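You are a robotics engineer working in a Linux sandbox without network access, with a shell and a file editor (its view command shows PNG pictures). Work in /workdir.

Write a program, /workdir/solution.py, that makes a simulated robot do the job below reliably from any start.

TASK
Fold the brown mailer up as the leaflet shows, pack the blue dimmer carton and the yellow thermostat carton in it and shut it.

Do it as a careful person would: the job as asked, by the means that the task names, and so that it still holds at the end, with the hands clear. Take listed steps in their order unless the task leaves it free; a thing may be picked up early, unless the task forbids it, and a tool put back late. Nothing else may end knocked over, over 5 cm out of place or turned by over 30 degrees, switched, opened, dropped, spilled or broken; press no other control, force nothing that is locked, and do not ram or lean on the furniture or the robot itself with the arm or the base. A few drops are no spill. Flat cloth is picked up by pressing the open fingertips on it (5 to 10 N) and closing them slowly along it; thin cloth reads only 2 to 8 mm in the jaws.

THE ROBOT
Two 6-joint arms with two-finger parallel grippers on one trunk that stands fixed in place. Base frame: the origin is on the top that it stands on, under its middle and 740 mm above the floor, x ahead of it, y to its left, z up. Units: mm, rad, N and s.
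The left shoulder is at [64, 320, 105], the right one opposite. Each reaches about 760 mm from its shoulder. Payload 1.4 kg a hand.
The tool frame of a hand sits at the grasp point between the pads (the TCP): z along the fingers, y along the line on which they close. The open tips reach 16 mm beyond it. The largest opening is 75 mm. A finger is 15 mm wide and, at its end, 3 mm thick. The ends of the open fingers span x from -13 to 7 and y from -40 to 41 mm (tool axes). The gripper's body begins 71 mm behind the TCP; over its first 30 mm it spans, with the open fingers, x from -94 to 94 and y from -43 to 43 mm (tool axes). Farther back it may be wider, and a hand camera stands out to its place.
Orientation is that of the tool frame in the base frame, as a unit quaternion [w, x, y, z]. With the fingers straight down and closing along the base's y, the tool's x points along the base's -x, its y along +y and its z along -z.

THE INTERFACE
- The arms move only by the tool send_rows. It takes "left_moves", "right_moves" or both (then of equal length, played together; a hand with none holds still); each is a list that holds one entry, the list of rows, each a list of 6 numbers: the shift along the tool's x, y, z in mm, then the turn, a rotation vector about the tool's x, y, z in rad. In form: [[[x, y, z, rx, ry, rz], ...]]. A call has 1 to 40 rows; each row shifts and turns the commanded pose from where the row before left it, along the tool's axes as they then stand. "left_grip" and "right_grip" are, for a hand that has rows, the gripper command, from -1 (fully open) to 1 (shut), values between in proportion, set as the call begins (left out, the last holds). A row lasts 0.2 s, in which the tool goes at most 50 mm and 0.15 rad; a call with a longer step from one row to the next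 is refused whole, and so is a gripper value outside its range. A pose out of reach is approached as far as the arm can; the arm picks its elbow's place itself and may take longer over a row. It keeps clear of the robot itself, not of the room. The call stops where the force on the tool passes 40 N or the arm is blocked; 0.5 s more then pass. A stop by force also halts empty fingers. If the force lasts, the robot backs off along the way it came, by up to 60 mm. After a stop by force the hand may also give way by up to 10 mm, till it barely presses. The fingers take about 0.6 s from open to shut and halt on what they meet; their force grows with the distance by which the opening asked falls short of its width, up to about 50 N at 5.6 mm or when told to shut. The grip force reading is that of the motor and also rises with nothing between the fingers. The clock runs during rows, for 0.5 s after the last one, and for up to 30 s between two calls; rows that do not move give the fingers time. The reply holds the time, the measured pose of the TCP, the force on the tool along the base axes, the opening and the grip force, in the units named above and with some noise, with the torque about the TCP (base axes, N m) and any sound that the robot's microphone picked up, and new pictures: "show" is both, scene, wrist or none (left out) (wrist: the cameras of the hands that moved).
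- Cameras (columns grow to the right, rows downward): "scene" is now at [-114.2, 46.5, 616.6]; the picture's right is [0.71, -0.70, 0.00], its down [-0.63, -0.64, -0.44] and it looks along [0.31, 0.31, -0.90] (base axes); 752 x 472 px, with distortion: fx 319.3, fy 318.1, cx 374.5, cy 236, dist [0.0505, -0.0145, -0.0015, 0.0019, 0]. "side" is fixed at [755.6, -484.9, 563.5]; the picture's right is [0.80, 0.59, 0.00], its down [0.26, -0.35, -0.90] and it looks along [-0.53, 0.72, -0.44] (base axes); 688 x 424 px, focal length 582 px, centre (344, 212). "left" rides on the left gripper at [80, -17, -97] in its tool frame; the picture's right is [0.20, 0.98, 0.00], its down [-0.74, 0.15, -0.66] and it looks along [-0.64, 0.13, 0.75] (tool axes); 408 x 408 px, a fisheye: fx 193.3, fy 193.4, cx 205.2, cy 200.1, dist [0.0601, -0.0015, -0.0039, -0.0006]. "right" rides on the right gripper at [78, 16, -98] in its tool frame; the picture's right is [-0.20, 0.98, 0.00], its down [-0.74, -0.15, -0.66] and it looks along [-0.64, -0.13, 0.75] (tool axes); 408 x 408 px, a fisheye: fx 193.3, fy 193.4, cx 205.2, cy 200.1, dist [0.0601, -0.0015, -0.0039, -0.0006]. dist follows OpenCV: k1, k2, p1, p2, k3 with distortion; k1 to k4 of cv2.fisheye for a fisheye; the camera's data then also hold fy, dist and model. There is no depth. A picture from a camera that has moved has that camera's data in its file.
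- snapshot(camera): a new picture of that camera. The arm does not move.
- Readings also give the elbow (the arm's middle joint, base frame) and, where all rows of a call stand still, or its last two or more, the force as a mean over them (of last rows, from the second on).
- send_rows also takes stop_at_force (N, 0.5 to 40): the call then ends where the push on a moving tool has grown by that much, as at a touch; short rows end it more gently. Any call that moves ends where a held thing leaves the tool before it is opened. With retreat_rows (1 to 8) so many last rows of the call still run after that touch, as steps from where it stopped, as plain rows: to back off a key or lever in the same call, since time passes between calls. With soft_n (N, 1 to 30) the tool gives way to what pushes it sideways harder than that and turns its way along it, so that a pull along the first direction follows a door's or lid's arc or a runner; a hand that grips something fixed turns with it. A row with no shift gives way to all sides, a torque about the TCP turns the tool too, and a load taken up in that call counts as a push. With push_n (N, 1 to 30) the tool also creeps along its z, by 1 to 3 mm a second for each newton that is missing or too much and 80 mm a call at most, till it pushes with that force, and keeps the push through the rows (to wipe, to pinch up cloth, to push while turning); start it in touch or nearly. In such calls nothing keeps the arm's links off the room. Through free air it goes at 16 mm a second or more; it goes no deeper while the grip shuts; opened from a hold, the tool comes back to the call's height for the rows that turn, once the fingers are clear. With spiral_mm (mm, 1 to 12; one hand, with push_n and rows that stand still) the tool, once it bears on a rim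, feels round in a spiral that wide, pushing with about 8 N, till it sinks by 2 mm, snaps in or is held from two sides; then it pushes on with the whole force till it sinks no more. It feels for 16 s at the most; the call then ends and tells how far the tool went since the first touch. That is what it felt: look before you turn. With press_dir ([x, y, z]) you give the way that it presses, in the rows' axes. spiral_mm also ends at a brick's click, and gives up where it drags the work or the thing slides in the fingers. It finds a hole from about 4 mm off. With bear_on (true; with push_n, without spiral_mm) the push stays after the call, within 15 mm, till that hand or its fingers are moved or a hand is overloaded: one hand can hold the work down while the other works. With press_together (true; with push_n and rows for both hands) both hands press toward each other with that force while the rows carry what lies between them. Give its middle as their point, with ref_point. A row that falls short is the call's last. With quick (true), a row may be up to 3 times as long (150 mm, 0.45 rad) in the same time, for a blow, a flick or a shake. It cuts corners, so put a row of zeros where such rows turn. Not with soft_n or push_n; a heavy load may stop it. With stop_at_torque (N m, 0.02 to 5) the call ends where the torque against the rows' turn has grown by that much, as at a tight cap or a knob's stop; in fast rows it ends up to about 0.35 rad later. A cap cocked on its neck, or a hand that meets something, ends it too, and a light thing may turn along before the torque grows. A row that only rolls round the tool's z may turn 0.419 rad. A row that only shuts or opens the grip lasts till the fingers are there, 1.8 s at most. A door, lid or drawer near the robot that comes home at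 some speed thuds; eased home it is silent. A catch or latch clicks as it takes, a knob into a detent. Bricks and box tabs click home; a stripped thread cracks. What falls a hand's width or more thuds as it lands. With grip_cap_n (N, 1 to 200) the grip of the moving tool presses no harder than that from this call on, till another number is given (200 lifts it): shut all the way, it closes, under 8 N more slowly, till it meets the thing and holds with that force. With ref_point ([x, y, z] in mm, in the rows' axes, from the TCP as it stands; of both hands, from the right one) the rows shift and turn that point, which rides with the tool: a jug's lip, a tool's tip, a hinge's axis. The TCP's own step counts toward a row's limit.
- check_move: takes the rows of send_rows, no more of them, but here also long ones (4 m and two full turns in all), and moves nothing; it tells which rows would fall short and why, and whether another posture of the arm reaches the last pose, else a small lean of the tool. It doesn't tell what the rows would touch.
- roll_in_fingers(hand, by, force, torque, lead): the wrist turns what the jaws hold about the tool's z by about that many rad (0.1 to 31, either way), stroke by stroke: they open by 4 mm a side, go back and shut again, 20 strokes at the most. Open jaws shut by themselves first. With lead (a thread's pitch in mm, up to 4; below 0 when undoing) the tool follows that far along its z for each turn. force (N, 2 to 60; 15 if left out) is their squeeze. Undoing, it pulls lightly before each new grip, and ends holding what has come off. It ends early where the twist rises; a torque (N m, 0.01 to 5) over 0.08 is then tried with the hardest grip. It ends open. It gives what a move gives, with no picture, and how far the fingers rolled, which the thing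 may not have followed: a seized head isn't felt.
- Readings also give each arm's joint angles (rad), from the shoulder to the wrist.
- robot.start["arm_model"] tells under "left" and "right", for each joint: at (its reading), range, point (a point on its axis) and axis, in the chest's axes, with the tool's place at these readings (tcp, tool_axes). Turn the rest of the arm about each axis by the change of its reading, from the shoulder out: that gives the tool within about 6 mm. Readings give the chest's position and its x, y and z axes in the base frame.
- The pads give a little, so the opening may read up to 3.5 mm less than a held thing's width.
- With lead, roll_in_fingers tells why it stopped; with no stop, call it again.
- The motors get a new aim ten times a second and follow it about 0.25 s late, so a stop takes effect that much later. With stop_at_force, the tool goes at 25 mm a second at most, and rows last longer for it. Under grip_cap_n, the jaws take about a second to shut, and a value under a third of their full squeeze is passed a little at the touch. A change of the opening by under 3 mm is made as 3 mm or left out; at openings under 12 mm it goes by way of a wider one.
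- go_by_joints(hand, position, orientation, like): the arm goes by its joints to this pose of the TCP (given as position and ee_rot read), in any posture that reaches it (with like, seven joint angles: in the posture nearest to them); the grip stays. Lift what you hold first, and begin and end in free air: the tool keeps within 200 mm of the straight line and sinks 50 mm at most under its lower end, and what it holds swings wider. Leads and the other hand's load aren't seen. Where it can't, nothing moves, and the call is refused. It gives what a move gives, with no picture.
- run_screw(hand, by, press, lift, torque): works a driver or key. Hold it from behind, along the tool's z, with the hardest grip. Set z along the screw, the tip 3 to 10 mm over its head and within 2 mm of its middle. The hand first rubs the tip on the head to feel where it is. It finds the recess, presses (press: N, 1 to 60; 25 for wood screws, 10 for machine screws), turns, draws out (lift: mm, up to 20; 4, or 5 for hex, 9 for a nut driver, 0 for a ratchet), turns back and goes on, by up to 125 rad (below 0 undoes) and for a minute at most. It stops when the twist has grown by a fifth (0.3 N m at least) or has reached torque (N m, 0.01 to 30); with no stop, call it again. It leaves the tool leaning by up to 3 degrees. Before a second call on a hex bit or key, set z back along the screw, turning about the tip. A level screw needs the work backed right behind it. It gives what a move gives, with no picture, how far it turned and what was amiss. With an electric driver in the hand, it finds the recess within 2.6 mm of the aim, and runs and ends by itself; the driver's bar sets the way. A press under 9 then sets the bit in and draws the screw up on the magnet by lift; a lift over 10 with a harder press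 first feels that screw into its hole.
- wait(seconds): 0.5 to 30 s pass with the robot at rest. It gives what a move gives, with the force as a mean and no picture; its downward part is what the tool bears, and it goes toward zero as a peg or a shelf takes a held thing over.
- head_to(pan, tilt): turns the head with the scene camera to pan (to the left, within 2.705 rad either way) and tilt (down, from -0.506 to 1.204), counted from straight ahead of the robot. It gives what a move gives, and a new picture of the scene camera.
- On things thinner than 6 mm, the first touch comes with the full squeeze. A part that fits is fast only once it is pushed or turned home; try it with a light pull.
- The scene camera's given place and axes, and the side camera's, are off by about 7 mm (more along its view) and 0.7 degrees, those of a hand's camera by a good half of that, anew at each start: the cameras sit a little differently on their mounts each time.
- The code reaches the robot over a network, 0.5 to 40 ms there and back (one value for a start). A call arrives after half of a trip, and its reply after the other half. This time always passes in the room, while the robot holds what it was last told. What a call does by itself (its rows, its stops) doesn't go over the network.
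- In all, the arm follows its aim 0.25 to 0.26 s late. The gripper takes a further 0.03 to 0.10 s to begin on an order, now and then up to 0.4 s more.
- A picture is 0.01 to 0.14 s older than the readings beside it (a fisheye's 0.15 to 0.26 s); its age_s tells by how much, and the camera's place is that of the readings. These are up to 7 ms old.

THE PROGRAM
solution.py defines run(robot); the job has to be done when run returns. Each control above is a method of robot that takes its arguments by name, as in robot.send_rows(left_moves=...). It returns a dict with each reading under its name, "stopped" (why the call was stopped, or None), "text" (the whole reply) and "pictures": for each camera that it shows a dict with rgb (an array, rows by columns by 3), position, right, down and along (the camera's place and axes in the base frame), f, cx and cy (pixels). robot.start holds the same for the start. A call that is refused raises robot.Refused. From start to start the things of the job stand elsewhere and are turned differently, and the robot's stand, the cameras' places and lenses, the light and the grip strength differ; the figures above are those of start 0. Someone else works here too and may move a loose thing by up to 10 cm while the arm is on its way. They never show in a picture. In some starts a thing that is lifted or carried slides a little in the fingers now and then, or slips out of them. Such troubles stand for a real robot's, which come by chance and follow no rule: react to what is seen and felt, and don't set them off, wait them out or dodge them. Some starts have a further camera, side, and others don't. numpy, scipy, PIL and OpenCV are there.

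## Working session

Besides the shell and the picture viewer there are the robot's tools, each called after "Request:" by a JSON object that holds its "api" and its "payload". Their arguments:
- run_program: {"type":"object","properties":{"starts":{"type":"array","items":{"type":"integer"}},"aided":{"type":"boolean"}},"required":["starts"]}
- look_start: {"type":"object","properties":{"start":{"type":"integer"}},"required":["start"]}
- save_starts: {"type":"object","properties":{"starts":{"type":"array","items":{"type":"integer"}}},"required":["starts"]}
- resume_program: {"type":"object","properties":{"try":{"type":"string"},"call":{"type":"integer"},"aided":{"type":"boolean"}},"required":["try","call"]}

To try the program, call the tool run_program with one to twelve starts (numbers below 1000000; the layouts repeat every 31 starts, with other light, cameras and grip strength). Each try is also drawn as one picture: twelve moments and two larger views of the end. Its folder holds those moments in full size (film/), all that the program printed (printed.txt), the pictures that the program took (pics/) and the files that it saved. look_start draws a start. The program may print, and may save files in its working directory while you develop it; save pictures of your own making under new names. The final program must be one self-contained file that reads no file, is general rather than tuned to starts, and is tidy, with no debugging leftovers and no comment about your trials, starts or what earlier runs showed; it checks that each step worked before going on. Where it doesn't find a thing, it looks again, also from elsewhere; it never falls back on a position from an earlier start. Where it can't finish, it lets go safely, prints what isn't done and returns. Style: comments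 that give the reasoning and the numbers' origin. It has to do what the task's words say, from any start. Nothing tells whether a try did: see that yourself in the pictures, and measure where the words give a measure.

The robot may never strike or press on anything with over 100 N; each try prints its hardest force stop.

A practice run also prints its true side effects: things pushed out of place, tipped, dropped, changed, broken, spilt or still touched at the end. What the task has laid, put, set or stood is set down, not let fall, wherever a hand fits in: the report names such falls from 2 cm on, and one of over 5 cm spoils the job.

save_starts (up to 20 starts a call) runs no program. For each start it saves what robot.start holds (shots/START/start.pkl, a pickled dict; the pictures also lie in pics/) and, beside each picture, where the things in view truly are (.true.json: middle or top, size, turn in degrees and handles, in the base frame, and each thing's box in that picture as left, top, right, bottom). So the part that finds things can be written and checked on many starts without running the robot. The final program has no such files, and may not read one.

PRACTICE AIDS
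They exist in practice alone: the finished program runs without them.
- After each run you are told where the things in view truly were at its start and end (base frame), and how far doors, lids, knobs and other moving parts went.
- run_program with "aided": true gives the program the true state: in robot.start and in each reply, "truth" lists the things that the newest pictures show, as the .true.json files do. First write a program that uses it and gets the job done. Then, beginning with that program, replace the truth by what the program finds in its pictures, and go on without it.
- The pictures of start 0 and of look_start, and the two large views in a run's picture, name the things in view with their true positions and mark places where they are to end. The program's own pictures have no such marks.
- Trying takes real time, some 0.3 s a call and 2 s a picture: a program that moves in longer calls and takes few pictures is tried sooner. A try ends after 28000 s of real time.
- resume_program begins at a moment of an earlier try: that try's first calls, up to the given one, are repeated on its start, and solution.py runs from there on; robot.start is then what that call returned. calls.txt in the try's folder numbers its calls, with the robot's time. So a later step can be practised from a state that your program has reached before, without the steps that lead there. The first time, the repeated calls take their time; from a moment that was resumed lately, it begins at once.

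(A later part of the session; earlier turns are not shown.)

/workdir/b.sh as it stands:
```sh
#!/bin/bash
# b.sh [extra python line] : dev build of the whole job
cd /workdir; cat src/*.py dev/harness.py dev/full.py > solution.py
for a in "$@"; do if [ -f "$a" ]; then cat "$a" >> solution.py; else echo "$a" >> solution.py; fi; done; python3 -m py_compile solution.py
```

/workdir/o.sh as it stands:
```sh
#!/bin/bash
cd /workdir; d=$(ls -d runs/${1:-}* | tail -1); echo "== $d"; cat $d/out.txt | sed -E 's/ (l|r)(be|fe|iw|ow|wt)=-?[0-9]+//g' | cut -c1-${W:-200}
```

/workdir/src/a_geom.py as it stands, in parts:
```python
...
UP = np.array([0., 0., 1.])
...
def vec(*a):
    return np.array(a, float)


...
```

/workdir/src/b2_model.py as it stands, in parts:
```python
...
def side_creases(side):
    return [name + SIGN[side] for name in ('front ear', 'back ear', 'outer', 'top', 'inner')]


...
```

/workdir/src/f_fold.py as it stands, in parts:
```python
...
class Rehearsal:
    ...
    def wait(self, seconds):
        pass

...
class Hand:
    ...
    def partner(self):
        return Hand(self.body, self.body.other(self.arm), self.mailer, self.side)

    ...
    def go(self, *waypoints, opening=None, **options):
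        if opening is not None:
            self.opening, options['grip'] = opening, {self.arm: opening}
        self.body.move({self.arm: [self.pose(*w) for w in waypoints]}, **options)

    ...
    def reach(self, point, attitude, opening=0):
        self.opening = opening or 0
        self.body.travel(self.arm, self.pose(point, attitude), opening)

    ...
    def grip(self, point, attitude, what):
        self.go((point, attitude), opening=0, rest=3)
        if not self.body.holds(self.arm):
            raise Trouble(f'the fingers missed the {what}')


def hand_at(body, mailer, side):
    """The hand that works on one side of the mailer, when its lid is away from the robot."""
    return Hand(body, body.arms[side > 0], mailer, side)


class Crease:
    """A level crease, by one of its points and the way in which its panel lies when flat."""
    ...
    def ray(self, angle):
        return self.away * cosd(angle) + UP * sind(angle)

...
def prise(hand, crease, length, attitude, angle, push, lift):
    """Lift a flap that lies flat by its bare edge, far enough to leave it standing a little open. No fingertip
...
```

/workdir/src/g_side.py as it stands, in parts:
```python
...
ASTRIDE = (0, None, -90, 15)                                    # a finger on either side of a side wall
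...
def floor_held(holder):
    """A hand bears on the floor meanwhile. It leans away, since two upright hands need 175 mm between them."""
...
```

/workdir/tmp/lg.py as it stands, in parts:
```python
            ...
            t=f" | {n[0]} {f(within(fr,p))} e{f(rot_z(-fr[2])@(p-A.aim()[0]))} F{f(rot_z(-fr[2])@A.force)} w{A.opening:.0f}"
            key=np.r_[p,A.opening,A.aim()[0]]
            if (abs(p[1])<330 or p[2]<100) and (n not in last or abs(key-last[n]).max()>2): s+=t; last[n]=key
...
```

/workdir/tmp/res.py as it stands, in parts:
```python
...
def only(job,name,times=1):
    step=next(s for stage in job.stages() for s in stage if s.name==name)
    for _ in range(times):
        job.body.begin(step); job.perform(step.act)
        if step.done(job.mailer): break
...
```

Request:
{"api": "resume_program", "payload": {"try": "084_start25", "call": 194, "aided": true}}

```text
start 25: the program ran to its end; ended at 613 s after 68 calls; force stops 0; side effects: none; picture: runs/085_start25/film.png
truly, at the start (base frame, mm): brown mailer middle [231.0, 165.0, 2.0], turned 88.0 degrees; blue dimmer carton middle [104.0, 461.0, 19.0], turned 91.0 degrees; brown mailer inside top [227.0, 165.0, 3.0], turned 88.0 degrees; yellow thermostat carton middle [14.0, 459.0, 17.0], turned 91.0 degrees; brown mailer right front ear middle [324.0, 278.0, 2.0], turned to -0.0 degrees (shut 90.0, open 0.0); brown mailer front wall middle [322.0, 162.0, 2.0], turned to 0.0 degrees (shut 90.0, open 0.0); brown mailer right outer wall middle [236.0, 290.0, 2.0], turned to -0.0 degrees (shut 90.0, open 0.0); brown mailer right wall top middle [237.0, 325.0, 2.0], turned to 0.0 degrees (shut 90.0, open 0.0); brown mailer right inner wall middle [238.0,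 359.0, 2.0], turned to 0.0 degrees (shut 90.0, open 0.0); brown mailer right back ear middle [146.0, 284.0, 2.0], turned to 0.0 degrees (shut 90.0, open 0.0); brown mailer left front ear middle [317.0, 46.0, 2.0], turned to -0.0 degrees (shut 90.0, open 0.0); brown mailer back wall middle [141.0, 168.0, 2.0], turned to -0.0 degrees (shut 90.0, open 0.0); brown mailer left outer wall middle [227.0, 40.0, 2.0], turned to -0.0 degrees (shut 90.0, open 0.0); brown mailer left inner wall middle [225.0, -29.0, 2.0], turned to 0.0 degrees (shut 90.0, open 0.0); brown mailer left wall top middle [226.0, 5.0, 2.0], turned to 0.0 degrees (shut 90.0, open 0.0); brown mailer right lid wing middle [55.0, 276.0, 2.0], turned to 0.0 degrees (shut 90.0, open 0.0)
truly, at the end (base frame, mm): brown mailer middle [285.0, 5.0, 2.0], turned -93.0 degrees; blue dimmer carton middle [104.0, 461.0, 19.0], turned 91.0 degrees; brown mailer inside top [289.0, 5.0, 3.0], turned -93.0 degrees; yellow thermostat carton middle [14.0, 459.0, 17.0], turned 91.0 degrees; order board middle [61.0, 460.0, 4.0], turned 91.0 degrees; brown mailer left inner wall middle [293.0, 193.0, 27.0], turned to 21.8 degrees (shut 90.0, open 0.0); brown mailer right inner wall middle [276.0, -183.0, 29.0], turned to 25.2 degrees (shut 90.0, open 0.0); brown mailer left wall top middle [292.0, 164.0, 9.0], turned to 4.4 degrees (shut 90.0, open 0.0); brown mailer right wall top middle [278.0, -154.0, 11.0], turned to 2.6 degrees (shut 90.0, open 0.0); brown mailer left outer wall middle [290.0, 130.0, 5.0], turned to 6.4 degrees (shut 90.0, open 0.0); brown mailer left front ear middle [249.0, 107.0, 35.0], turned to 67.3 degrees (shut 90.0, open 0.0); brown mailer right outer wall middle [279.0, -120.0, 6.0],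 turned to 7.6 degrees (shut 90.0, open 0.0); brown mailer right front ear middle [242.0, -90.0, 35.0], turned to 75.8 degrees (shut 90.0, open 0.0); brown mailer left back ear middle [333.0, 98.0, 38.0], turned to 78.4 degrees (shut 90.0, open 0.0); brown mailer right lid wing middle [377.0, -105.0, 116.0], turned to 0.5 degrees (shut 90.0, open 0.0); brown mailer left lid wing middle [386.0, 106.0, 116.0], turned to 0.2 degrees (shut 90.0, open 0.0)
truly, parts that move: brown mailer right front ear turns from 90 (shut) to 0 (open) degrees: -0 at the start, -68.3 to 149.7 on the way, 75.8 at the end; brown mailer front wall turns from 90 (shut) to 0 (open) degrees: 0 at the start, 0 to 158.2 on the way, 77.4 at the end; brown mailer right outer wall turns from 90 (shut) to 0 (open) degrees: -0 at the start, -1.5 to 28.2 on the way, 7.6 at the end; brown mailer right wall top turns from 90 (shut) to 0 (open) degrees: 0 at the start, 0 to 12.8 on the way, 2.6 at the end; brown mailer right inner wall turns from 90 (shut) to 0 (open) degrees: 0 at the start, 0 to 53.6 on the way, 25.2 at the end; brown mailer right back ear turns from 90 (shut) to 0 (open) degrees: 0 at the start, -71.9 to 145.7 on the way, 81.1 at the end; brown mailer left front ear turns from 90 (shut) to 0 (open) degrees: -0 at the start, -68.3 to 151.5 on the way, 67.3 at the end; brown mailer back wall turns from 90 (shut) to 0 (open) degrees: -0 at the start, -0 to 160.9 on the way, 71.2 at the end
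```

```bash
cd /workdir; python3 tmp/lg.py 085 200 250 | cut -c1-150 | grep -v "| *$"
```

```text
200 t486  | l -238,-6,11 e0,0,2 F-2,2,1 w0 | r 27,-11,4 e-56,38,46 F0,0,17 w0 | M=281,-1,-89 rfe=84 lfe=85 lbe=79 rbe=81 fw=77 bw=69 rlw=1  
202 t490  | l -224,-6,1 e-43,-7,-5 F-8,1,3 w0 | bw=70  
203 t492  | l -168,-2,74 e-8,-5,-3 F0,0,-1 w0 | liw=21 lwt=2  
207 t500  | l -222,-6,2 e-40,-7,-5 F-9,1,4 w0 | M=282,-1,-89 liw=22  
208 t502  | l -170,-4,71 e-10,-6,-6 F0,0,-1 w0 | liw=46 lwt=16 low=20  
209 t504  | l -247,-7,28 e0,0,2 F1,0,1 w0 | liw=22 lwt=4 low=3  
212 t509  | l -219,-11,3 e-38,-8,-4 F-10,3,7 w0 | M=282,-1,-90 liw=28 lwt=5 low=0  
213 t511  | l -169,-6,71 e-9,-5,-5 F-2,0,-2 w0 | liw=42 lwt=14 low=24  
214 t514  | l -248,-12,26 e-1,0,0 F1,1,3 w0 | liw=22 lwt=4 low=5  
217 t519  | l -215,-11,4 e-34,-8,-2 F-9,-2,7 w0 | liw=34 lwt=6 low=0  
218 t521  | l -168,-3,72 e-8,-3,-5 F-2,-1,-1 w0 | liw=40 lwt=13 low=26  
219 t523  | l -248,-12,26 e-2,-1,-0 F0,0,1 w0 | liw=22 lwt=4 low=6  
224 t531  | r 16,-8,10 e-7,5,7 F0,0,1 w20 | M=283,-5,-89 lbe=78  
225 t532  | r 40,-28,62 e-1,-1,-1 F0,1,-1 w20 | rlw=0  
227 t539  | M=284,-6,-89 rfe=76  
237 t567  | r 163,-5,77 e5,-4,1 F0,-2,-2 w0 | riw=23 rwt=1  
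238 t569  | r 244,-9,30 e0,0,4 F1,0,1 w0 | lfe=84  
242 t576  | r 166,-7,72 e7,-6,-4 F2,0,-1 w0 | riw=48 rwt=13 row=22  
243 t578  | r 244,-10,28 e0,-1,2 F0,1,3 w0 | riw=24 rwt=2 row=4  
246 t584  | r 215,-9,5 e35,-6,-0 F10,-1,7 w0 | riw=37 rwt=3 row=0  
247 t586  | r 163,-4,73 e5,-3,-3 F2,0,-1 w0 | riw=44 rwt=11 row=27  
248 t588  | r 244,-9,29 e0,0,3 F-1,0,1 w0 | riw=24 rwt=2 row=6  
```

```bash
cd /workdir; cat > tmp/x1.py <<'E'
NOTES=('xx',)
_old=crease_side
def crease_side(body, mailer, side):
    if side>0: return _old(body,mailer,side)
    outer, inner, upright = Crease((93.3, -12), (1, 0)), Crease((161, -12), (1, 0)), (4, 180, -90, 3)

    def gripped(lift, angle, beyond=0):
        return outer.at(lift, 63) + outer.ray(angle) * beyond, (90 - angle, 180, -90, 8)

    hand = hand_at(body, mailer, side)
    hand.reach(inner.at(0, 85) + 45 * UP, upright)
    with floor_held(hand.partner()):
        prise(hand, inner, 62, upright, 52, 11, 3)
        low=gripped(0,38)[1]
        hand.go((inner.at(0, 86) + 28 * UP, low), (inner.at(0, 78) + 9 * UP, low), (inner.at(0, 46) + 9 * UP, low), step=10, rest=0, opening=50)
        hand.go((inner.at(12,37),low),(outer.at(14,92),low),(outer.at(24,75),low),(outer.at(32,68),low), step=14)
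        hand.go(gripped(36,38), opening=20, step=10)
        hand.grip(*gripped(38,38),'inner wall')
        for lift, angle in ((38, 65), (30, 95), (10, 115)):
            hand.go(gripped(lift, angle), step=10)
        body.wait(3)
        hand.go(gripped(25, 85), step=12, rest=0)
        hand.go(gripped(25, 80, 20), opening=35, rest=2)
        hand.go(gripped(25, 75, 85))
    mailer.angles.update(zip(side_creases(side)[2:], (20, 45, 5)))
def latch(hand):
    def at(z):
        return vec(90, -15, z), ASTRIDE
    clicks=hand.body.clicks
    for squeeze,depth in ((7,-12),(14,-26),(20,-34)):
        for _ in range(3):
            hand.go(at(16), step=15, rest=0)
            hand.go(at(16), opening=0, rest=5, grip_cap_n=200)
            if hand.arm.opening < 12:                     # three layers of card read 9
                break
            hand.go(at(4), opening=hand.arm.opening + 8, rest=2)
        hand.go(at(16), opening=0, rest=3, grip_cap_n=squeeze)
        hand.go(at(depth), step=4, rest=2)
        if hand.body.clicks>clicks or hand.body.rehearses: break
        hand.go(at(5),step=15,rest=0)
        hand.go(at(10), opening=15, rest=2, grip_cap_n=200)
    hand.go(at(12), opening=30, rest=2, grip_cap_n=200)
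    hand.go(at(85), rest=0)
    hand.go(at(78), opening=0, rest=2)
    hand.go(at(66), (*at(66), -18 * UP), step=5, rest=2)
    hand.go(at(66), at(90), step=15)
def experiment(job,name):
    for n in ('crease the left side wall','crease the right side wall','right the long walls','roll the right side wall over','roll the left side wall over'): only(job,n)
E
sed -i "s/ w{A.opening:.0f}\"/ w{A.opening:.0f}\"+(f\" g{r[n+'_gripper_force']:.0f}\" if r.get(n+'_gripper_force',0)>2 and A.opening>.8 else '')/; s/key=np.r_\[p,A.opening,A.aim()\[0\]\]/key=np.r_[p,A.opening,A.aim()[0],r.get(n+'_gripper_force',0)\/3]/" tmp/lg.py
./b.sh tmp/res.py tmp/x1.py
```

```text
(no output)
```

Request:
{"api": "resume_program", "payload": {"try": "084_start25", "call": 194, "aided": true}}

```text
start 25: the program ran to its end; ended at 816 s after 162 calls; force stops 0; side effects: none; picture: runs/086_start25/film.png
truly, at the start (base frame, mm): brown mailer middle [231.0, 165.0, 2.0], turned 88.0 degrees; blue dimmer carton middle [104.0, 461.0, 19.0], turned 91.0 degrees; brown mailer inside top [227.0, 165.0, 3.0], turned 88.0 degrees; yellow thermostat carton middle [14.0, 459.0, 17.0], turned 91.0 degrees; brown mailer right front ear middle [324.0, 278.0, 2.0], turned to -0.0 degrees (shut 90.0, open 0.0); brown mailer front wall middle [322.0, 162.0, 2.0], turned to 0.0 degrees (shut 90.0, open 0.0); brown mailer right outer wall middle [236.0, 290.0, 2.0], turned to -0.0 degrees (shut 90.0, open 0.0); brown mailer right wall top middle [237.0, 325.0, 2.0], turned to 0.0 degrees (shut 90.0, open 0.0); brown mailer right inner wall middle [238.0, 359.0, 2.0], turned to 0.0 degrees (shut 90.0, open 0.0); brown mailer right back ear middle [146.0, 284.0, 2.0],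 turned to 0.0 degrees (shut 90.0, open 0.0); brown mailer left front ear middle [317.0, 46.0, 2.0], turned to -0.0 degrees (shut 90.0, open 0.0); brown mailer back wall middle [141.0, 168.0, 2.0], turned to -0.0 degrees (shut 90.0, open 0.0); brown mailer left outer wall middle [227.0, 40.0, 2.0], turned to -0.0 degrees (shut 90.0, open 0.0); brown mailer left inner wall middle [225.0, -29.0, 2.0], turned to 0.0 degrees (shut 90.0, open 0.0); brown mailer left wall top middle [226.0, 5.0, 2.0], turned to 0.0 degrees (shut 90.0, open 0.0); brown mailer right lid wing middle [55.0, 276.0, 2.0], turned to 0.0 degrees (shut 90.0, open 0.0)
truly, at the end (base frame, mm): brown mailer middle [292.0, 83.0, 2.0], turned -91.0 degrees; blue dimmer carton middle [104.0, 461.0, 19.0], turned 91.0 degrees; brown mailer inside top [296.0, 82.0, 3.0], turned -91.0 degrees; yellow thermostat carton middle [14.0, 459.0, 17.0], turned 91.0 degrees; order board middle [61.0, 460.0, 4.0], turned 91.0 degrees; brown mailer left inner wall middle [294.0, 228.0, 47.0], turned to 12.5 degrees (shut 90.0, open 0.0); brown mailer left wall top middle [294.0, 238.0, 14.0], turned to 87.8 degrees (shut 90.0, open 0.0); brown mailer left outer wall middle [294.0, 207.0, 6.0], turned to 8.2 degrees (shut 90.0, open 0.0); brown mailer left front ear middle [259.0, 175.0, 33.0], turned to 84.6 degrees (shut 90.0, open 0.0); brown mailer left lid wing middle [364.0, 187.0, 122.0], turned to 0.2 degrees (shut 90.0, open 0.0); brown mailer left back ear middle [330.0, 177.0, 34.0], turned to 78.6 degrees (shut 90.0, open 0.0); brown mailer front wall middle [231.0, 84.0, 33.0], turned to 87.2 degrees (shut 90.0, open 0.0); brown mailer right inner wall middle [289.0, -72.0, 49.0], turned to 62.8 degrees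 (shut 90.0, open 0.0); brown mailer lid middle [363.0, 81.0, 121.0], turned to 0.4 degrees (shut 90.0, open 0.0); brown mailer right wall top middle [289.0, -75.0, 17.0], turned to 26.4 degrees (shut 90.0, open 0.0); brown mailer back wall middle [354.0, 82.0, 33.0], turned to 84.1 degrees (shut 90.0, open 0.0)
truly, parts that move: brown mailer right front ear turns from 90 (shut) to 0 (open) degrees: -0 at the start, -0 to 90.1 on the way, 83.1 at the end; brown mailer front wall turns from 90 (shut) to 0 (open) degrees: 0 at the start, 0 to 91.7 on the way, 87.2 at the end; brown mailer right outer wall turns from 90 (shut) to 0 (open) degrees: -0 at the start, -0.2 to 90.5 on the way, 12.1 at the end; brown mailer right wall top turns from 90 (shut) to 0 (open) degrees: 0 at the start, -0.3 to 60.6 on the way, 26.4 at the end; brown mailer right inner wall turns from 90 (shut) to 0 (open) degrees: 0 at the start, 0 to 131.7 on the way, 62.8 at the end; brown mailer right back ear turns from 90 (shut) to 0 (open) degrees: 0 at the start, 0 to 90 on the way, 65.6 at the end; brown mailer left front ear turns from 90 (shut) to 0 (open) degrees: -0 at the start, -0 to 126.9 on the way, 84.6 at the end; brown mailer back wall turns from 90 (shut) to 0 (open) degrees: -0 at the start, -0 to 86.4 on the way, 84.1 at the end
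```

```bash
cd /workdir; ./o.sh 086 | grep -v "^   [0-9]* t"; python3 tmp/lg.py 086 204 218 | cut -c1-150 | grep -v "| *$"
```

```text
== runs/086_start25
wall 01:17:02
== 194 t472 crease the left side wall #0
219 t525 seen [284.  -0.] -89 d0.000 s1.00 e[3.3 0.9] -0.4 f74 b72 fe+86 be+84 fe-87 be-79 o-16 t-36(54) i-31(11)
== 219 t525 crease the right side wall #0
245 t584 seen [284.  -0.] -89 d0.000 s1.00 e[ 3.4 -0. ] -0.3 f74 b72 fe+87 be+84 o+15 t+26(13) i+26(34) fe-85 be-79 o-16 t-36(54) i-30(11)
== 245 t584 right the long walls #0
259 t626 seen [285.   0.] -89 d0.000 s1.00 e[3.  0.4] -0.1 f89 b88 fe+87 be+85 o+10 t+26(13) i+26(34) fe-87 be-79 o-13 t-38(54) i-29(11)
== 259 t626 roll the right side wall over #0
306 t718 seen [290.  13.] -90 d0.000 s1.00 e[2.2 1. ] 0.5 f89 b88 fe+87 be+99 o+49 t+55(34) i+55(75) fe-91(85) be-78 o-11 t-39(53) i-27(11)
== 306 t718 roll the left side wall over #0
353 t807 seen [292. 102.] -90 d0.069 s1.00 e[-0.  18.6] 0.9 f87 b11(84) l22(0) t-22 fe+87 be+58 t+34(26) i+43(63) w+-12 fe-87 be-104(79) o-61(8) t-94(88) i-92(12)
356 t816 seen [295.  83.] -91 d0.003 s1.00 e[2.8 0.4] 0.2 f84 b88 fe+87 be+67 o+6 t+47(26) i+46(63) fe-88 be-81 o-11 t-87 i-94(12)
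calls 356 t 815.5 cpu 40 01:28:12
204 t494  | l -247,-6,27 e0,0,1 F-1,-5,-1 w0 | r 27,-10,3 e-56,38,46 F2,1,17 w0 | M=281,-1,-89 liw=11 rfe=84 lfe=85 lbe=79 rbe=81 fw=77 bw=70 rlw=1  
205 t498  | l -196,-6,30 e-2,1,-1 F0,-3,1 w50 | liw=13 lwt=2 low=1  
206 t500  | l -144,-6,51 e-7,2,-7 F-3,1,-0 w50 | liw=14 lwt=4 low=23  
207 t501  | l -146,-7,42 e-7,1,-5 F-2,5,-1 w20 | M=282,-1,-89 liw=13 lwt=3 low=29  
208 t502  | l -148,-7,37 e-4,1,-3 F0,-1,1 w2 g59 | liw=4 low=33  
209 t504  | l -145,-6,42 e0,1,2 F-2,-5,-2 w2 g59 | M=281,-1,-89 liw=6 lwt=22 low=37  
210 t506  | l -150,-5,35 e0,2,2 F-2,-2,0 w2 g59 | lwt=61 low=28  
211 t507  | l -156,-7,19 e1,0,6 F-1,0,4 w2 g59 | lwt=96 low=12  
213 t512  | l -153,-5,28 e-1,2,0 F2,1,-3 w2 g58 | liw=5 lwt=60 low=21  
214 t514  | l -141,-9,49 e-3,-2,-2 F1,1,-1 w35 | liw=11 lwt=54 low=20  
215 t515  | l -158,-8,113 e-1,-1,-2 F1,2,-1 w35 | low=16  
217 t520  | tf=-1  
```

```bash
cd /workdir; python3 tmp/lg.py 086 268 300 | cut -c1-150 | grep -v "| *$";  python3 tmp/lg.py 086 311 330 | cut -c1-170 | grep -v "| *$"
```

```text
268 t650  | l -88,6,11 e2,4,15 F-1,-2,10 w2 g21 | r 153,-13,8 e4,2,-2 F3,3,-0 w0 | M=285,0,-89 liw=11 riw=34 lwt=53 rwt=13 low=14 row=14 rfe=84 lfe=92
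269 t653  | l -89,6,11 e5,7,15 F-2,-2,8 w3 g22 | r 107,-13,75 e5,-1,-9 F2,-2,-3 w0 | M=285,-4,-91 tilt4 row=74 rfe=89 rbe=87 fw=91  
270 t654  | r 110,-10,74 e0,1,2 F1,5,1 w34 | M=285,-5,-91 riw=38 rwt=15 row=76 lfe=91 lbe=91 rbe=88  
271 t656  | r 85,-13,72 e0,5,4 F2,1,1 w34 | M=285,-4,-91 riw=44 rwt=19 row=90 rfe=90 rbe=90  
272 t658  | r 83,-13,57 e-8,13,18 F3,1,5 w34 | M=284,-4,-92 riw=69 rwt=31 fw=92  
273 t660  | r 85,-16,45 e-11,12,14 F1,0,3 w29 g6 | M=284,-3,-92 riw=113 rwt=23 row=86 rfe=89 lfe=92 rbe=89  
274 t661  | r 82,-16,40 e-5,7,9 F4,-1,2 w29 | riw=114 rwt=30 row=87 bw=86  
275 t663  | r 71,-18,41 e14,-5,-5 F8,-4,-2 w48 g2 | M=286,-2,-91 riw=102 rwt=26 row=88 rfe=90 lbe=92  
276 t665  | r 75,-17,31 e12,-3,3 F5,-2,3 w38 | M=286,-1,-91 riw=112 rwt=30 row=90 lfe=93 rbe=90  
277 t666  | l -87,6,10 e3,8,14 F-1,-2,8 w3 g22 | r 83,-17,16 e-6,3,6 F1,-1,2 w31 | M=286,0,-91 riw=129 lbe=93  
278 t668  | r 84,-18,8 e-8,3,5 F2,-1,1 w27 | riw=130 rwt=34  
279 t670  | r 84,-16,16 e-4,1,-0 F-5,2,-1 w24 g5 | M=288,-2,-90 riw=132 rwt=32 lfe=92 lbe=92  
280 t672  | r 90,-16,15 e3,0,-1 F0,0,0 w8 g59 | M=288,-3,-90 riw=123 rwt=57 lfe=91 lbe=91 fw=91  
281 t673  | r 90,-16,15 e3,0,-1 F-2,1,0 w9 g10 | riw=121 rwt=59  
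282 t676  | r 90,-17,6 e2,0,18 F1,-1,13 w9 g6 | M=289,-2,-90 riw=119 rwt=60  
284 t678  | r 88,-17,10 e0,1,0 F2,0,0 w15 | riw=120 rwt=54  
286 t680  | r 89,-17,14 e3,1,-2 F1,0,0 w8 g46 | M=289,-3,-90 riw=122 rwt=58  
287 t682  | r 90,-16,14 e3,2,-2 F1,-2,0 w9 g14 | riw=121 rwt=59  
288 t685  | r 90,-16,5 e3,1,31 F2,-3,25 w9 g15 | riw=119 rwt=60  
290 t688  | r 87,-16,10 e0,2,0 F1,-1,-1 w15 | M=290,-3,-90 riw=120 rwt=54  
292 t690  | r 90,-16,14 e3,2,-2 F0,0,-0 w8 g44 | M=289,-3,-90 riw=122 rwt=58  
293 t692  | r 90,-16,14 e3,2,-2 F-2,2,-0 w9 g19 | riw=121  
294 t695  | r 90,-17,2 e3,1,36 F4,-4,30 w9 g20 | riw=119 rwt=61 lfe=90 lbe=90  
295 t696  | r 90,-16,8 e3,3,3 F3,-3,-0 w9 g20 | M=290,-3,-90 rwt=60 lfe=91 lbe=91  
296 t698  | r 87,-16,12 e0,3,2 F2,-1,-2 w15 | rwt=55 lfe=90 lbe=90  
297 t699  | r 87,-15,13 e0,3,1 F2,-1,-1 w30 | riw=116 rwt=50  
298 t700  | r 87,-20,81 e3,-2,-4 F2,-1,-3 w30 | M=290,-5,-90 riw=76 rwt=35 row=60 rfe=88 rbe=86 fw=92  
299 t701  | r 86,-18,79 e1,0,1 F-2,1,1 w0 | riw=79 row=52 rbe=84  
300 t704  | r 85,-19,68 e-21,21,32 F1,0,18 w0 | riw=84 rwt=36 row=53 lbe=89 rbe=86  
311 t734  | l -182,-9,52 e-3,2,0 F0,1,1 w0 | r 134,5,24 e-1,5,7 F0,1,3 w48 | M=290,52,-88 liw=11 riw=81 lwt=53 rwt=35 low=11 row=3 rfe=84 lfe=85 lbe=79 rbe=63 fw=91 bw=86
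312 t736  | r 152,4,19 e3,3,3 F1,0,1 w20 | M=295,70,-92 liw=13 riw=73 lwt=55 rwt=32 low=17 rfe=83 lfe=84 lbe=78 rbe=65  
313 t738  | r 160,1,9 e4,1,13 F0,-1,11 w3 g8 | M=288,78,-89 tilt2 riw=63 lwt=60 rwt=30 low=20 row=2  
314 t739  | r 162,1,9 e4,1,17 F1,-1,13 w2 g59 | M=288,79,-89 tilt2 riw=64 rwt=28  
315 t742  | l -89,-12,14 e0,5,4 F-2,-1,-0 w0 | r 161,2,9 e8,2,17 F3,-1,13 w2 g59 | M=291,74,-90 liw=24 riw=65 lwt=151 low=2 row=0 lfe=111 lbe=110 fw=90  
316 t745  | l -50,-14,82 e-2,2,-2 F-1,0,-1 w0 | M=290,71,-90 tilt15 lwt=150 low=4 row=14 lfe=127 fw=85  
317 t746  | l -57,-13,72 e-2,3,-0 F-2,4,1 w34 | M=290,74,-89 lwt=149 low=5 row=0 lfe=117 rbe=66 fw=83  
318 t748  | l -28,-20,70 e-2,2,2 F-2,-1,2 w34 | M=290,75,-89 low=4 lfe=109 lbe=109 bw=84 l=0  
319 t750  | l -26,-20,54 e5,11,14 F-1,1,5 w34 | lfe=111 fw=89  
320 t751  | l -30,-24,39 e6,9,8 F-2,-2,1 w30 | low=3 lfe=109 lbe=107  
321 t752  | l -29,-28,32 e-2,1,-0 F-3,-3,-2 w30 | lwt=148 lfe=108 lbe=106  
322 t754  | l 1,-14,46 e-1,1,-0 F-3,-2,-1 w48 | low=2 lfe=106 lbe=104 fw=88  
324 t758  | l -27,-22,9 e-1,0,-0 F-1,0,-1 w31 | lfe=105  
325 t759  | l -29,-22,6 e0,1,4 F-4,-2,2 w26 | lbe=103  
327 t762  | l -29,-15,14 e-1,0,-2 F2,1,-0 w0 | lwt=147  
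329 t766  | l -28,-14,6 e0,1,18 F0,0,15 w0 | riw=64  
```

```bash
cd /workdir; python3 tmp/lg.py 084_start5 104 114 | cut -c1-170 | grep -v "| *$"; python3 tmp/lg.py 084_start5 129 153 | cut -c1-170 | grep -v "| *$"
```

```text
104 t256  | l -52,-155,36 e2,-1,-0 F0,-1,1 w0 | r 67,9,15 e-1,1,3 F1,-1,1 w0 | M=279,-19,-167 fw=29 rbe=-34 bw=91 lbe=-34 tf=-1  
107 t263  | l -53,-96,32 e4,-7,-13 F-1,-1,-4 w0 | fw=45  
108 t265  | l -53,-87,42 e6,-14,-22 F-1,-2,-5 w0 | fw=55 row=1  
109 t266  | l -53,-79,47 e3,-16,-21 F0,-4,-3 w0 | M=281,-22,-168 fw=67  
110 t267  | l -53,-65,49 e-1,-15,-15 F-1,-4,-1 w0 | M=282,-25,-170 fw=84  
111 t268  | l -45,-48,45 e2,-10,-7 F1,-5,1 w0 | fw=107  
112 t270  | l -45,-36,34 e4,-6,0 F2,-4,3 w0 | fw=127 row=0  
113 t277  | l -43,-27,21 e-14,31,52 F1,-8,17 w0 | rfe=-29 fw=148 lfe=-29  
114 t282  | l -41,-160,77 e3,0,-2 F-1,1,-1 w0 | rfe=-13 fw=86 lfe=-13  
129 t338  | l -175,-38,64 e0,-1,-1 F-1,-1,1 w0 | r 37,-9,89 e2,-1,0 F1,-1,-1 w0 | M=292,-1,-91 rfe=-13 fw=85 lfe=-13 rbe=-34 bw=86 lbe=-34 tf=-1  
134 t349  | l -137,-59,39 e-3,-5,-6 F-1,-3,-1 w0 | lfe=9  
135 t350  | l -128,-48,39 e-2,-7,-6 F0,-2,0 w0 | fw=96 lfe=18  
136 t351  | l -120,-51,27 e-1,-19,-11 F0,-6,-0 w0 | M=293,-2,-92 lfe=19  
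137 t353  | l -114,-53,31 e-7,-10,-9 F-7,1,0 w0 | r 31,-13,-0 e-53,37,44 F2,1,18 w0 | M=305,-10,-100 fw=101 row=1 lfe=20 low=-2 bw=85 lwt=2  
138 t354  | l -91,-57,37 e-8,-8,-6 F-6,-6,2 w0 | r 31,-14,1 e-52,37,45 F3,1,18 w0 | M=308,-13,-102 fw=111 row=2 lfe=18 low=-5 lwt=4  
139 t355  | l -71,-67,38 e-8,-11,-1 F-11,0,6 w0 | M=309,-14,-103 lfe=16  
140 t356  | l -66,-68,37 e-16,-6,2 F-14,-5,10 w0 | M=309,-15,-103 lfe=17  
141 t359 wait | M=309,-16,-103 lfe=16  
142 t361  | l -183,-45,59 e0,0,-1 F4,-4,-0 w0 | M=310,-15,-103 fw=86 row=1 lfe=3 low=0 lwt=1  
143 t364  | l -142,64,34 e1,-1,-1 F-2,5,-2 w0 | M=309,-15,-103  
145 t367  | l -147,1,37 e-1,0,-2 F-1,1,-0 w0 | M=309,-15,-104  
153 t380  | r 29,-19,86 e1,1,-3 F0,0,-1 w0 | M=309,-14,-104  
```

```bash
cd /workdir; wc -l src/*.py; cat src/g_side.py
```

```text
   245 src/a_geom.py
   102 src/b2_model.py
   190 src/b3_see.py
   122 src/b4_room.py
   119 src/b_flat.py
   284 src/c_arm.py
    80 src/d_cal.py
    64 src/e_drag.py
   290 src/f_fold.py
   161 src/g_side.py
    44 src/h_pack.py
   142 src/i_lid.py
   389 src/j_job.py
  2232 total


# ------------------------------------------------------------------ the double side walls

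ASTRIDE = (0, None, -90, 15)                                    # a finger on either side of a side wall


@contextmanager
def floor_held(holder):
    """A hand bears on the floor meanwhile. It leans away, since two upright hands need 175 mm between them."""
    point, leaning = vec(-25, -10, 4), (20, 0, -90, 15)
    holder.reach(point + vec(-10, 0, 85), leaning)
    holder.bear(point, leaning, -25 * UP)
    yield
    holder.go((point, leaning), (point + vec(-10, 0, 85), leaning))


@contextmanager
def walls_drawn(holder):
    """A hand holds both long walls upright meanwhile. At rest they may stand 10 degrees open, and then the ears' corners
    are too high for the side wall to close over. Both far ears fit in one grip, and stroked down they pull the walls in."""
    across = (0, None, -90, 27)
    holder.reach(vec(-99, 4, 90), across, 48)
    lag = holder.follow((vec(-99, 4, 50), across), (vec(-96, 4, 22), across), step=15)
    holder.go((vec(-91, 4, 22) + lag, across), opening=0, rest=6, grip_cap_n=6)
    holder.body.note('gripped ears')
    holder.go((vec(-91, 4, 2) + lag, across), step=3, rest=2)
    holder.go((vec(-91, 4, -2) + lag, across), opening=0, rest=4, grip_cap_n=200)
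    holder.body.note('drawn')
    yield
    holder.go((vec(-95, 4, 14), across), opening=40, rest=2)
    holder.go((vec(-98, 4, 90), across))


@contextmanager
def wall_held(holder):
    """A hand grips the finished side wall meanwhile, and bears down on it."""
    point, across = vec(-90, -12, 35), (0, None, -90, 32)
    holder.reach(point + 55 * UP, across, 40)
    holder.go((point, across), step=15, rest=0)
    holder.grip(point, across, 'side wall')
    holder.go((point, across, -10 * UP))
    yield
    holder.go((point, across), opening=30, rest=2)
    holder.go((point + 55 * UP, across))


def fold_ears(body, mailer, side):
    """Sweep both ears of one side round past square, so far that they stay within reach of the outer wall."""
    def swept(end, angle, attitude, radius=44, behind=5, force=0):
        # Half way up and near the free end: lower, the fingertip wedges under the ear; higher, it tips the wall.
        ray, ahead = vec(cosd(angle), -end * sind(angle), 0), vec(-sind(angle), -end * cosd(angle), 0)
        return vec(90, end * 65, 35) + radius * ray - behind * ahead, attitude, force * ahead

    # The finger always leans 35 degrees or more away from the ear. Pressing the walls has left the ears bent back.
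    angles = (0, 25, 50, 75, 100, 125, 148)
    front = [(tilt, toward, -90, 0) for tilt, toward in ((48, 125), (49, 135), (50, 150), (50, 167), (48, 178), (47, 178), (47, 178))]
    back = [(50, 180, -90, 0), (50, 179, -91, 0), (49, 170, -98, 0), (48, 157, -106, 0), (46, 143, -114, 0), (44, 128, -115, 0), (44, 118, -115, 0)]
    hand = hand_at(body, mailer, side)
    hand.reach(vec(175, -40, 65), front[1])
    with floor_held(hand.partner()):
        for end, name, attitudes in zip((-1, 1), side_creases(side), (front, back)):
            if mailer.angles[name] < 70:
                first = min(mailer.angles[name], 0)
                hand.go((vec(178, 50 * end, 50), attitudes[0]), swept(end, first, attitudes[0], 80, 22),
                        swept(end, first, attitudes[0], 44, 22), step=20, rest=0)
                # A finger that lags is drawn toward the crease, where it has less leverage and lags still more.
                hand.follow(*(swept(end, a, attitude, force=3) for a, attitude in zip(angles, attitudes)), step=10)
                body.wait(2)
                hand.go(swept(end, 105, attitudes[4]), (vec(125, 8 * end, 52), attitudes[3]), (vec(175, 10, 60), back[0]), step=18, rest=0)
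                mailer.angles[name] = 82


def right_walls(body, mailer, side):
    """Push the front and back walls upright again: a crease sticks anywhere within 18 degrees short of its rest."""
    hand, low, ahead = hand_at(body, mailer, side), (50, 180, -90, 0), (40, 130, -90, 0)
    hand.reach(vec(165, 135, 105), low)
    with floor_held(hand.partner()):
        hand.go((vec(112, 135, 105), low), rest=0)
        hand.go((vec(112, 62, 108), low), step=12)
        body.note('back')
        hand.go((vec(112, 110, 105), low), (vec(170, 110, 105), low), (vec(160, -70, 105), ahead), (vec(85, -110, 60), ahead),
                (vec(75, -100, 48), ahead), rest=0)
        hand.go((vec(75, -60, 50), ahead, vec(0, 2, 0)), step=10)
        body.note('front')
        hand.go((vec(80, -95, 52), ahead), (vec(130, -110, 85), ahead), rest=0)
    mailer.angles.update(back=86, front=86)


def crease_side(body, mailer, side):
    """Break the two creases at the top of a side wall, which would be too stiff to roll: lift the side flap, take it
    by the inner wall and bend that up. A thrust along the outer wall makes the farther crease give as well."""
    outer, inner, upright = Crease((93.3, -12), (1, 0)), Crease((161, -12), (1, 0)), (4, 180, -90, 3)

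    def gripped(lift, angle):
        return outer.at(lift, 67) + outer.ray(angle) * 31, (90 - angle, 180, -90, 8)

    hand = hand_at(body, mailer, side)
    hand.reach(inner.at(0, 85) + 45 * UP, upright)
    with floor_held(hand.partner()):
        prise(hand, inner, 62, upright, 52, 11, 3)
        body.note('prised')
        take_edge(hand, inner, 62, gripped(0, 38)[1], 31, 'inner wall')
        for lift, angle, thrust in ((12, 55, 6), (25, 75, 15), (38, 95, 15), (48, 110, 12), (30, 112, 0), (10, 112, 0)):
            hand.go((*gripped(lift, angle), -outer.ray(lift) * thrust), step=10)
            body.note(f'twisted {lift} {angle}')
        point, attitude = gripped(22, 76)
        hand.go((point, attitude), step=12, rest=0)
        hand.go((point + vec(20, 0, 0), attitude), opening=45, rest=2)
        hand.go((point + vec(40, 0, 45), attitude))
    mailer.angles.update(zip(side_creases(side)[2:], (20, 30, 20)))


def roll_over(hand):
    """Push the outer wall up; then one finger keeps it there, and the other rolls the inner wall down over the ears."""
    outer, low = Crease((93.3, -15), (1, 0)), (50, 180, -90, 8)
    hand.go((outer.at(0, 90) + 14 * UP, low), (outer.at(0, 76) + 9 * UP, low), (outer.at(0, 56) + 9 * UP, low), step=10, rest=0)
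    hand.go(*(outer.push(a, 55, low, 4) for a in (35, 55, 72)), (vec(116, -15, 70), low), (vec(106, -15, 84), low), step=10)
    hand.body.note('up')
    # The jaws open with the leading finger on the inner wall, which yields; on the outer wall it would stick. That finger
    # stays within 20 mm of the wall's top at first: there the first of the two creases bears much the greater moment.
    for opening, x, z, tilt, push, down in (
            (34, 130, 58, 45, 1, 0), (34, 105, 57, 45, 5, 3), (34, 96, 50, 45, 4, 8), (30, 96, 46, 33, 3, 9), (30, 96, 42, 22, 3, 8),
            (48, 95, 38, 14, 3, 2), (38, 95, 26, 8, 3, 3), (31, 96, 18, 3, 0, 5), (26, 96, 13, 0, 0, 6)):
        hand.go((vec(x, -15, z), (tilt, 180, -90, 15), vec(-push, 0, -down)), opening=opening, step=8, rest=2)


def latch(hand):
    """Get the inner wall's two tabs into their slots. They drag on the floor and have to lift the wall by 3 mm, against the
    fingers' friction; only a hard pinch at the very foot does that. A light one, stroked down, then draws them in."""
    def at(z):
        return vec(90, -15, z), ASTRIDE

    for _ in range(3):
        hand.go(at(14), step=15, rest=0)
        hand.go(at(14), opening=0, rest=5)
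        if hand.arm.opening < 12:                     # three layers of card read 9
            break
        hand.go(at(4), opening=hand.arm.opening + 8, rest=2)
    hand.go(at(14), opening=0, rest=3, grip_cap_n=7)
    hand.go(at(-8), step=3, rest=2)
    hand.go(at(12), opening=30, rest=2, grip_cap_n=200)
    hand.go(at(85), rest=0)
    hand.go(at(78), opening=0, rest=2)
    hand.go(at(66), (*at(66), -18 * UP), step=5, rest=2)
    hand.go(at(66), at(90), step=15)


def roll_side(body, mailer, side):
    """Roll a side wall over and latch it. It is fast when its tabs click, or when it has stood by itself and is pressed again."""
    outer, top, inner = side_creases(side)[2:]
    hand, clicks = hand_at(body, mailer, side), body.clicks
    standing = mailer.angles[outer] > 78 and mailer.angles[top] + mailer.angles[inner] > 140
    hand.reach(*((vec(86, -15, 90), ASTRIDE, 50) if standing else (vec(218, -15, 52), (50, 180, -90, 8))))
    with (wall_held if mailer.locked else walls_drawn)(hand.partner()):
        if not standing:
            roll_over(hand)
        latch(hand)
    mailer.angles.update({outer: 90, top: 80, inner: 100})
    if standing or body.clicks > clicks or body.rehearses:
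        mailer.lock(side)
```

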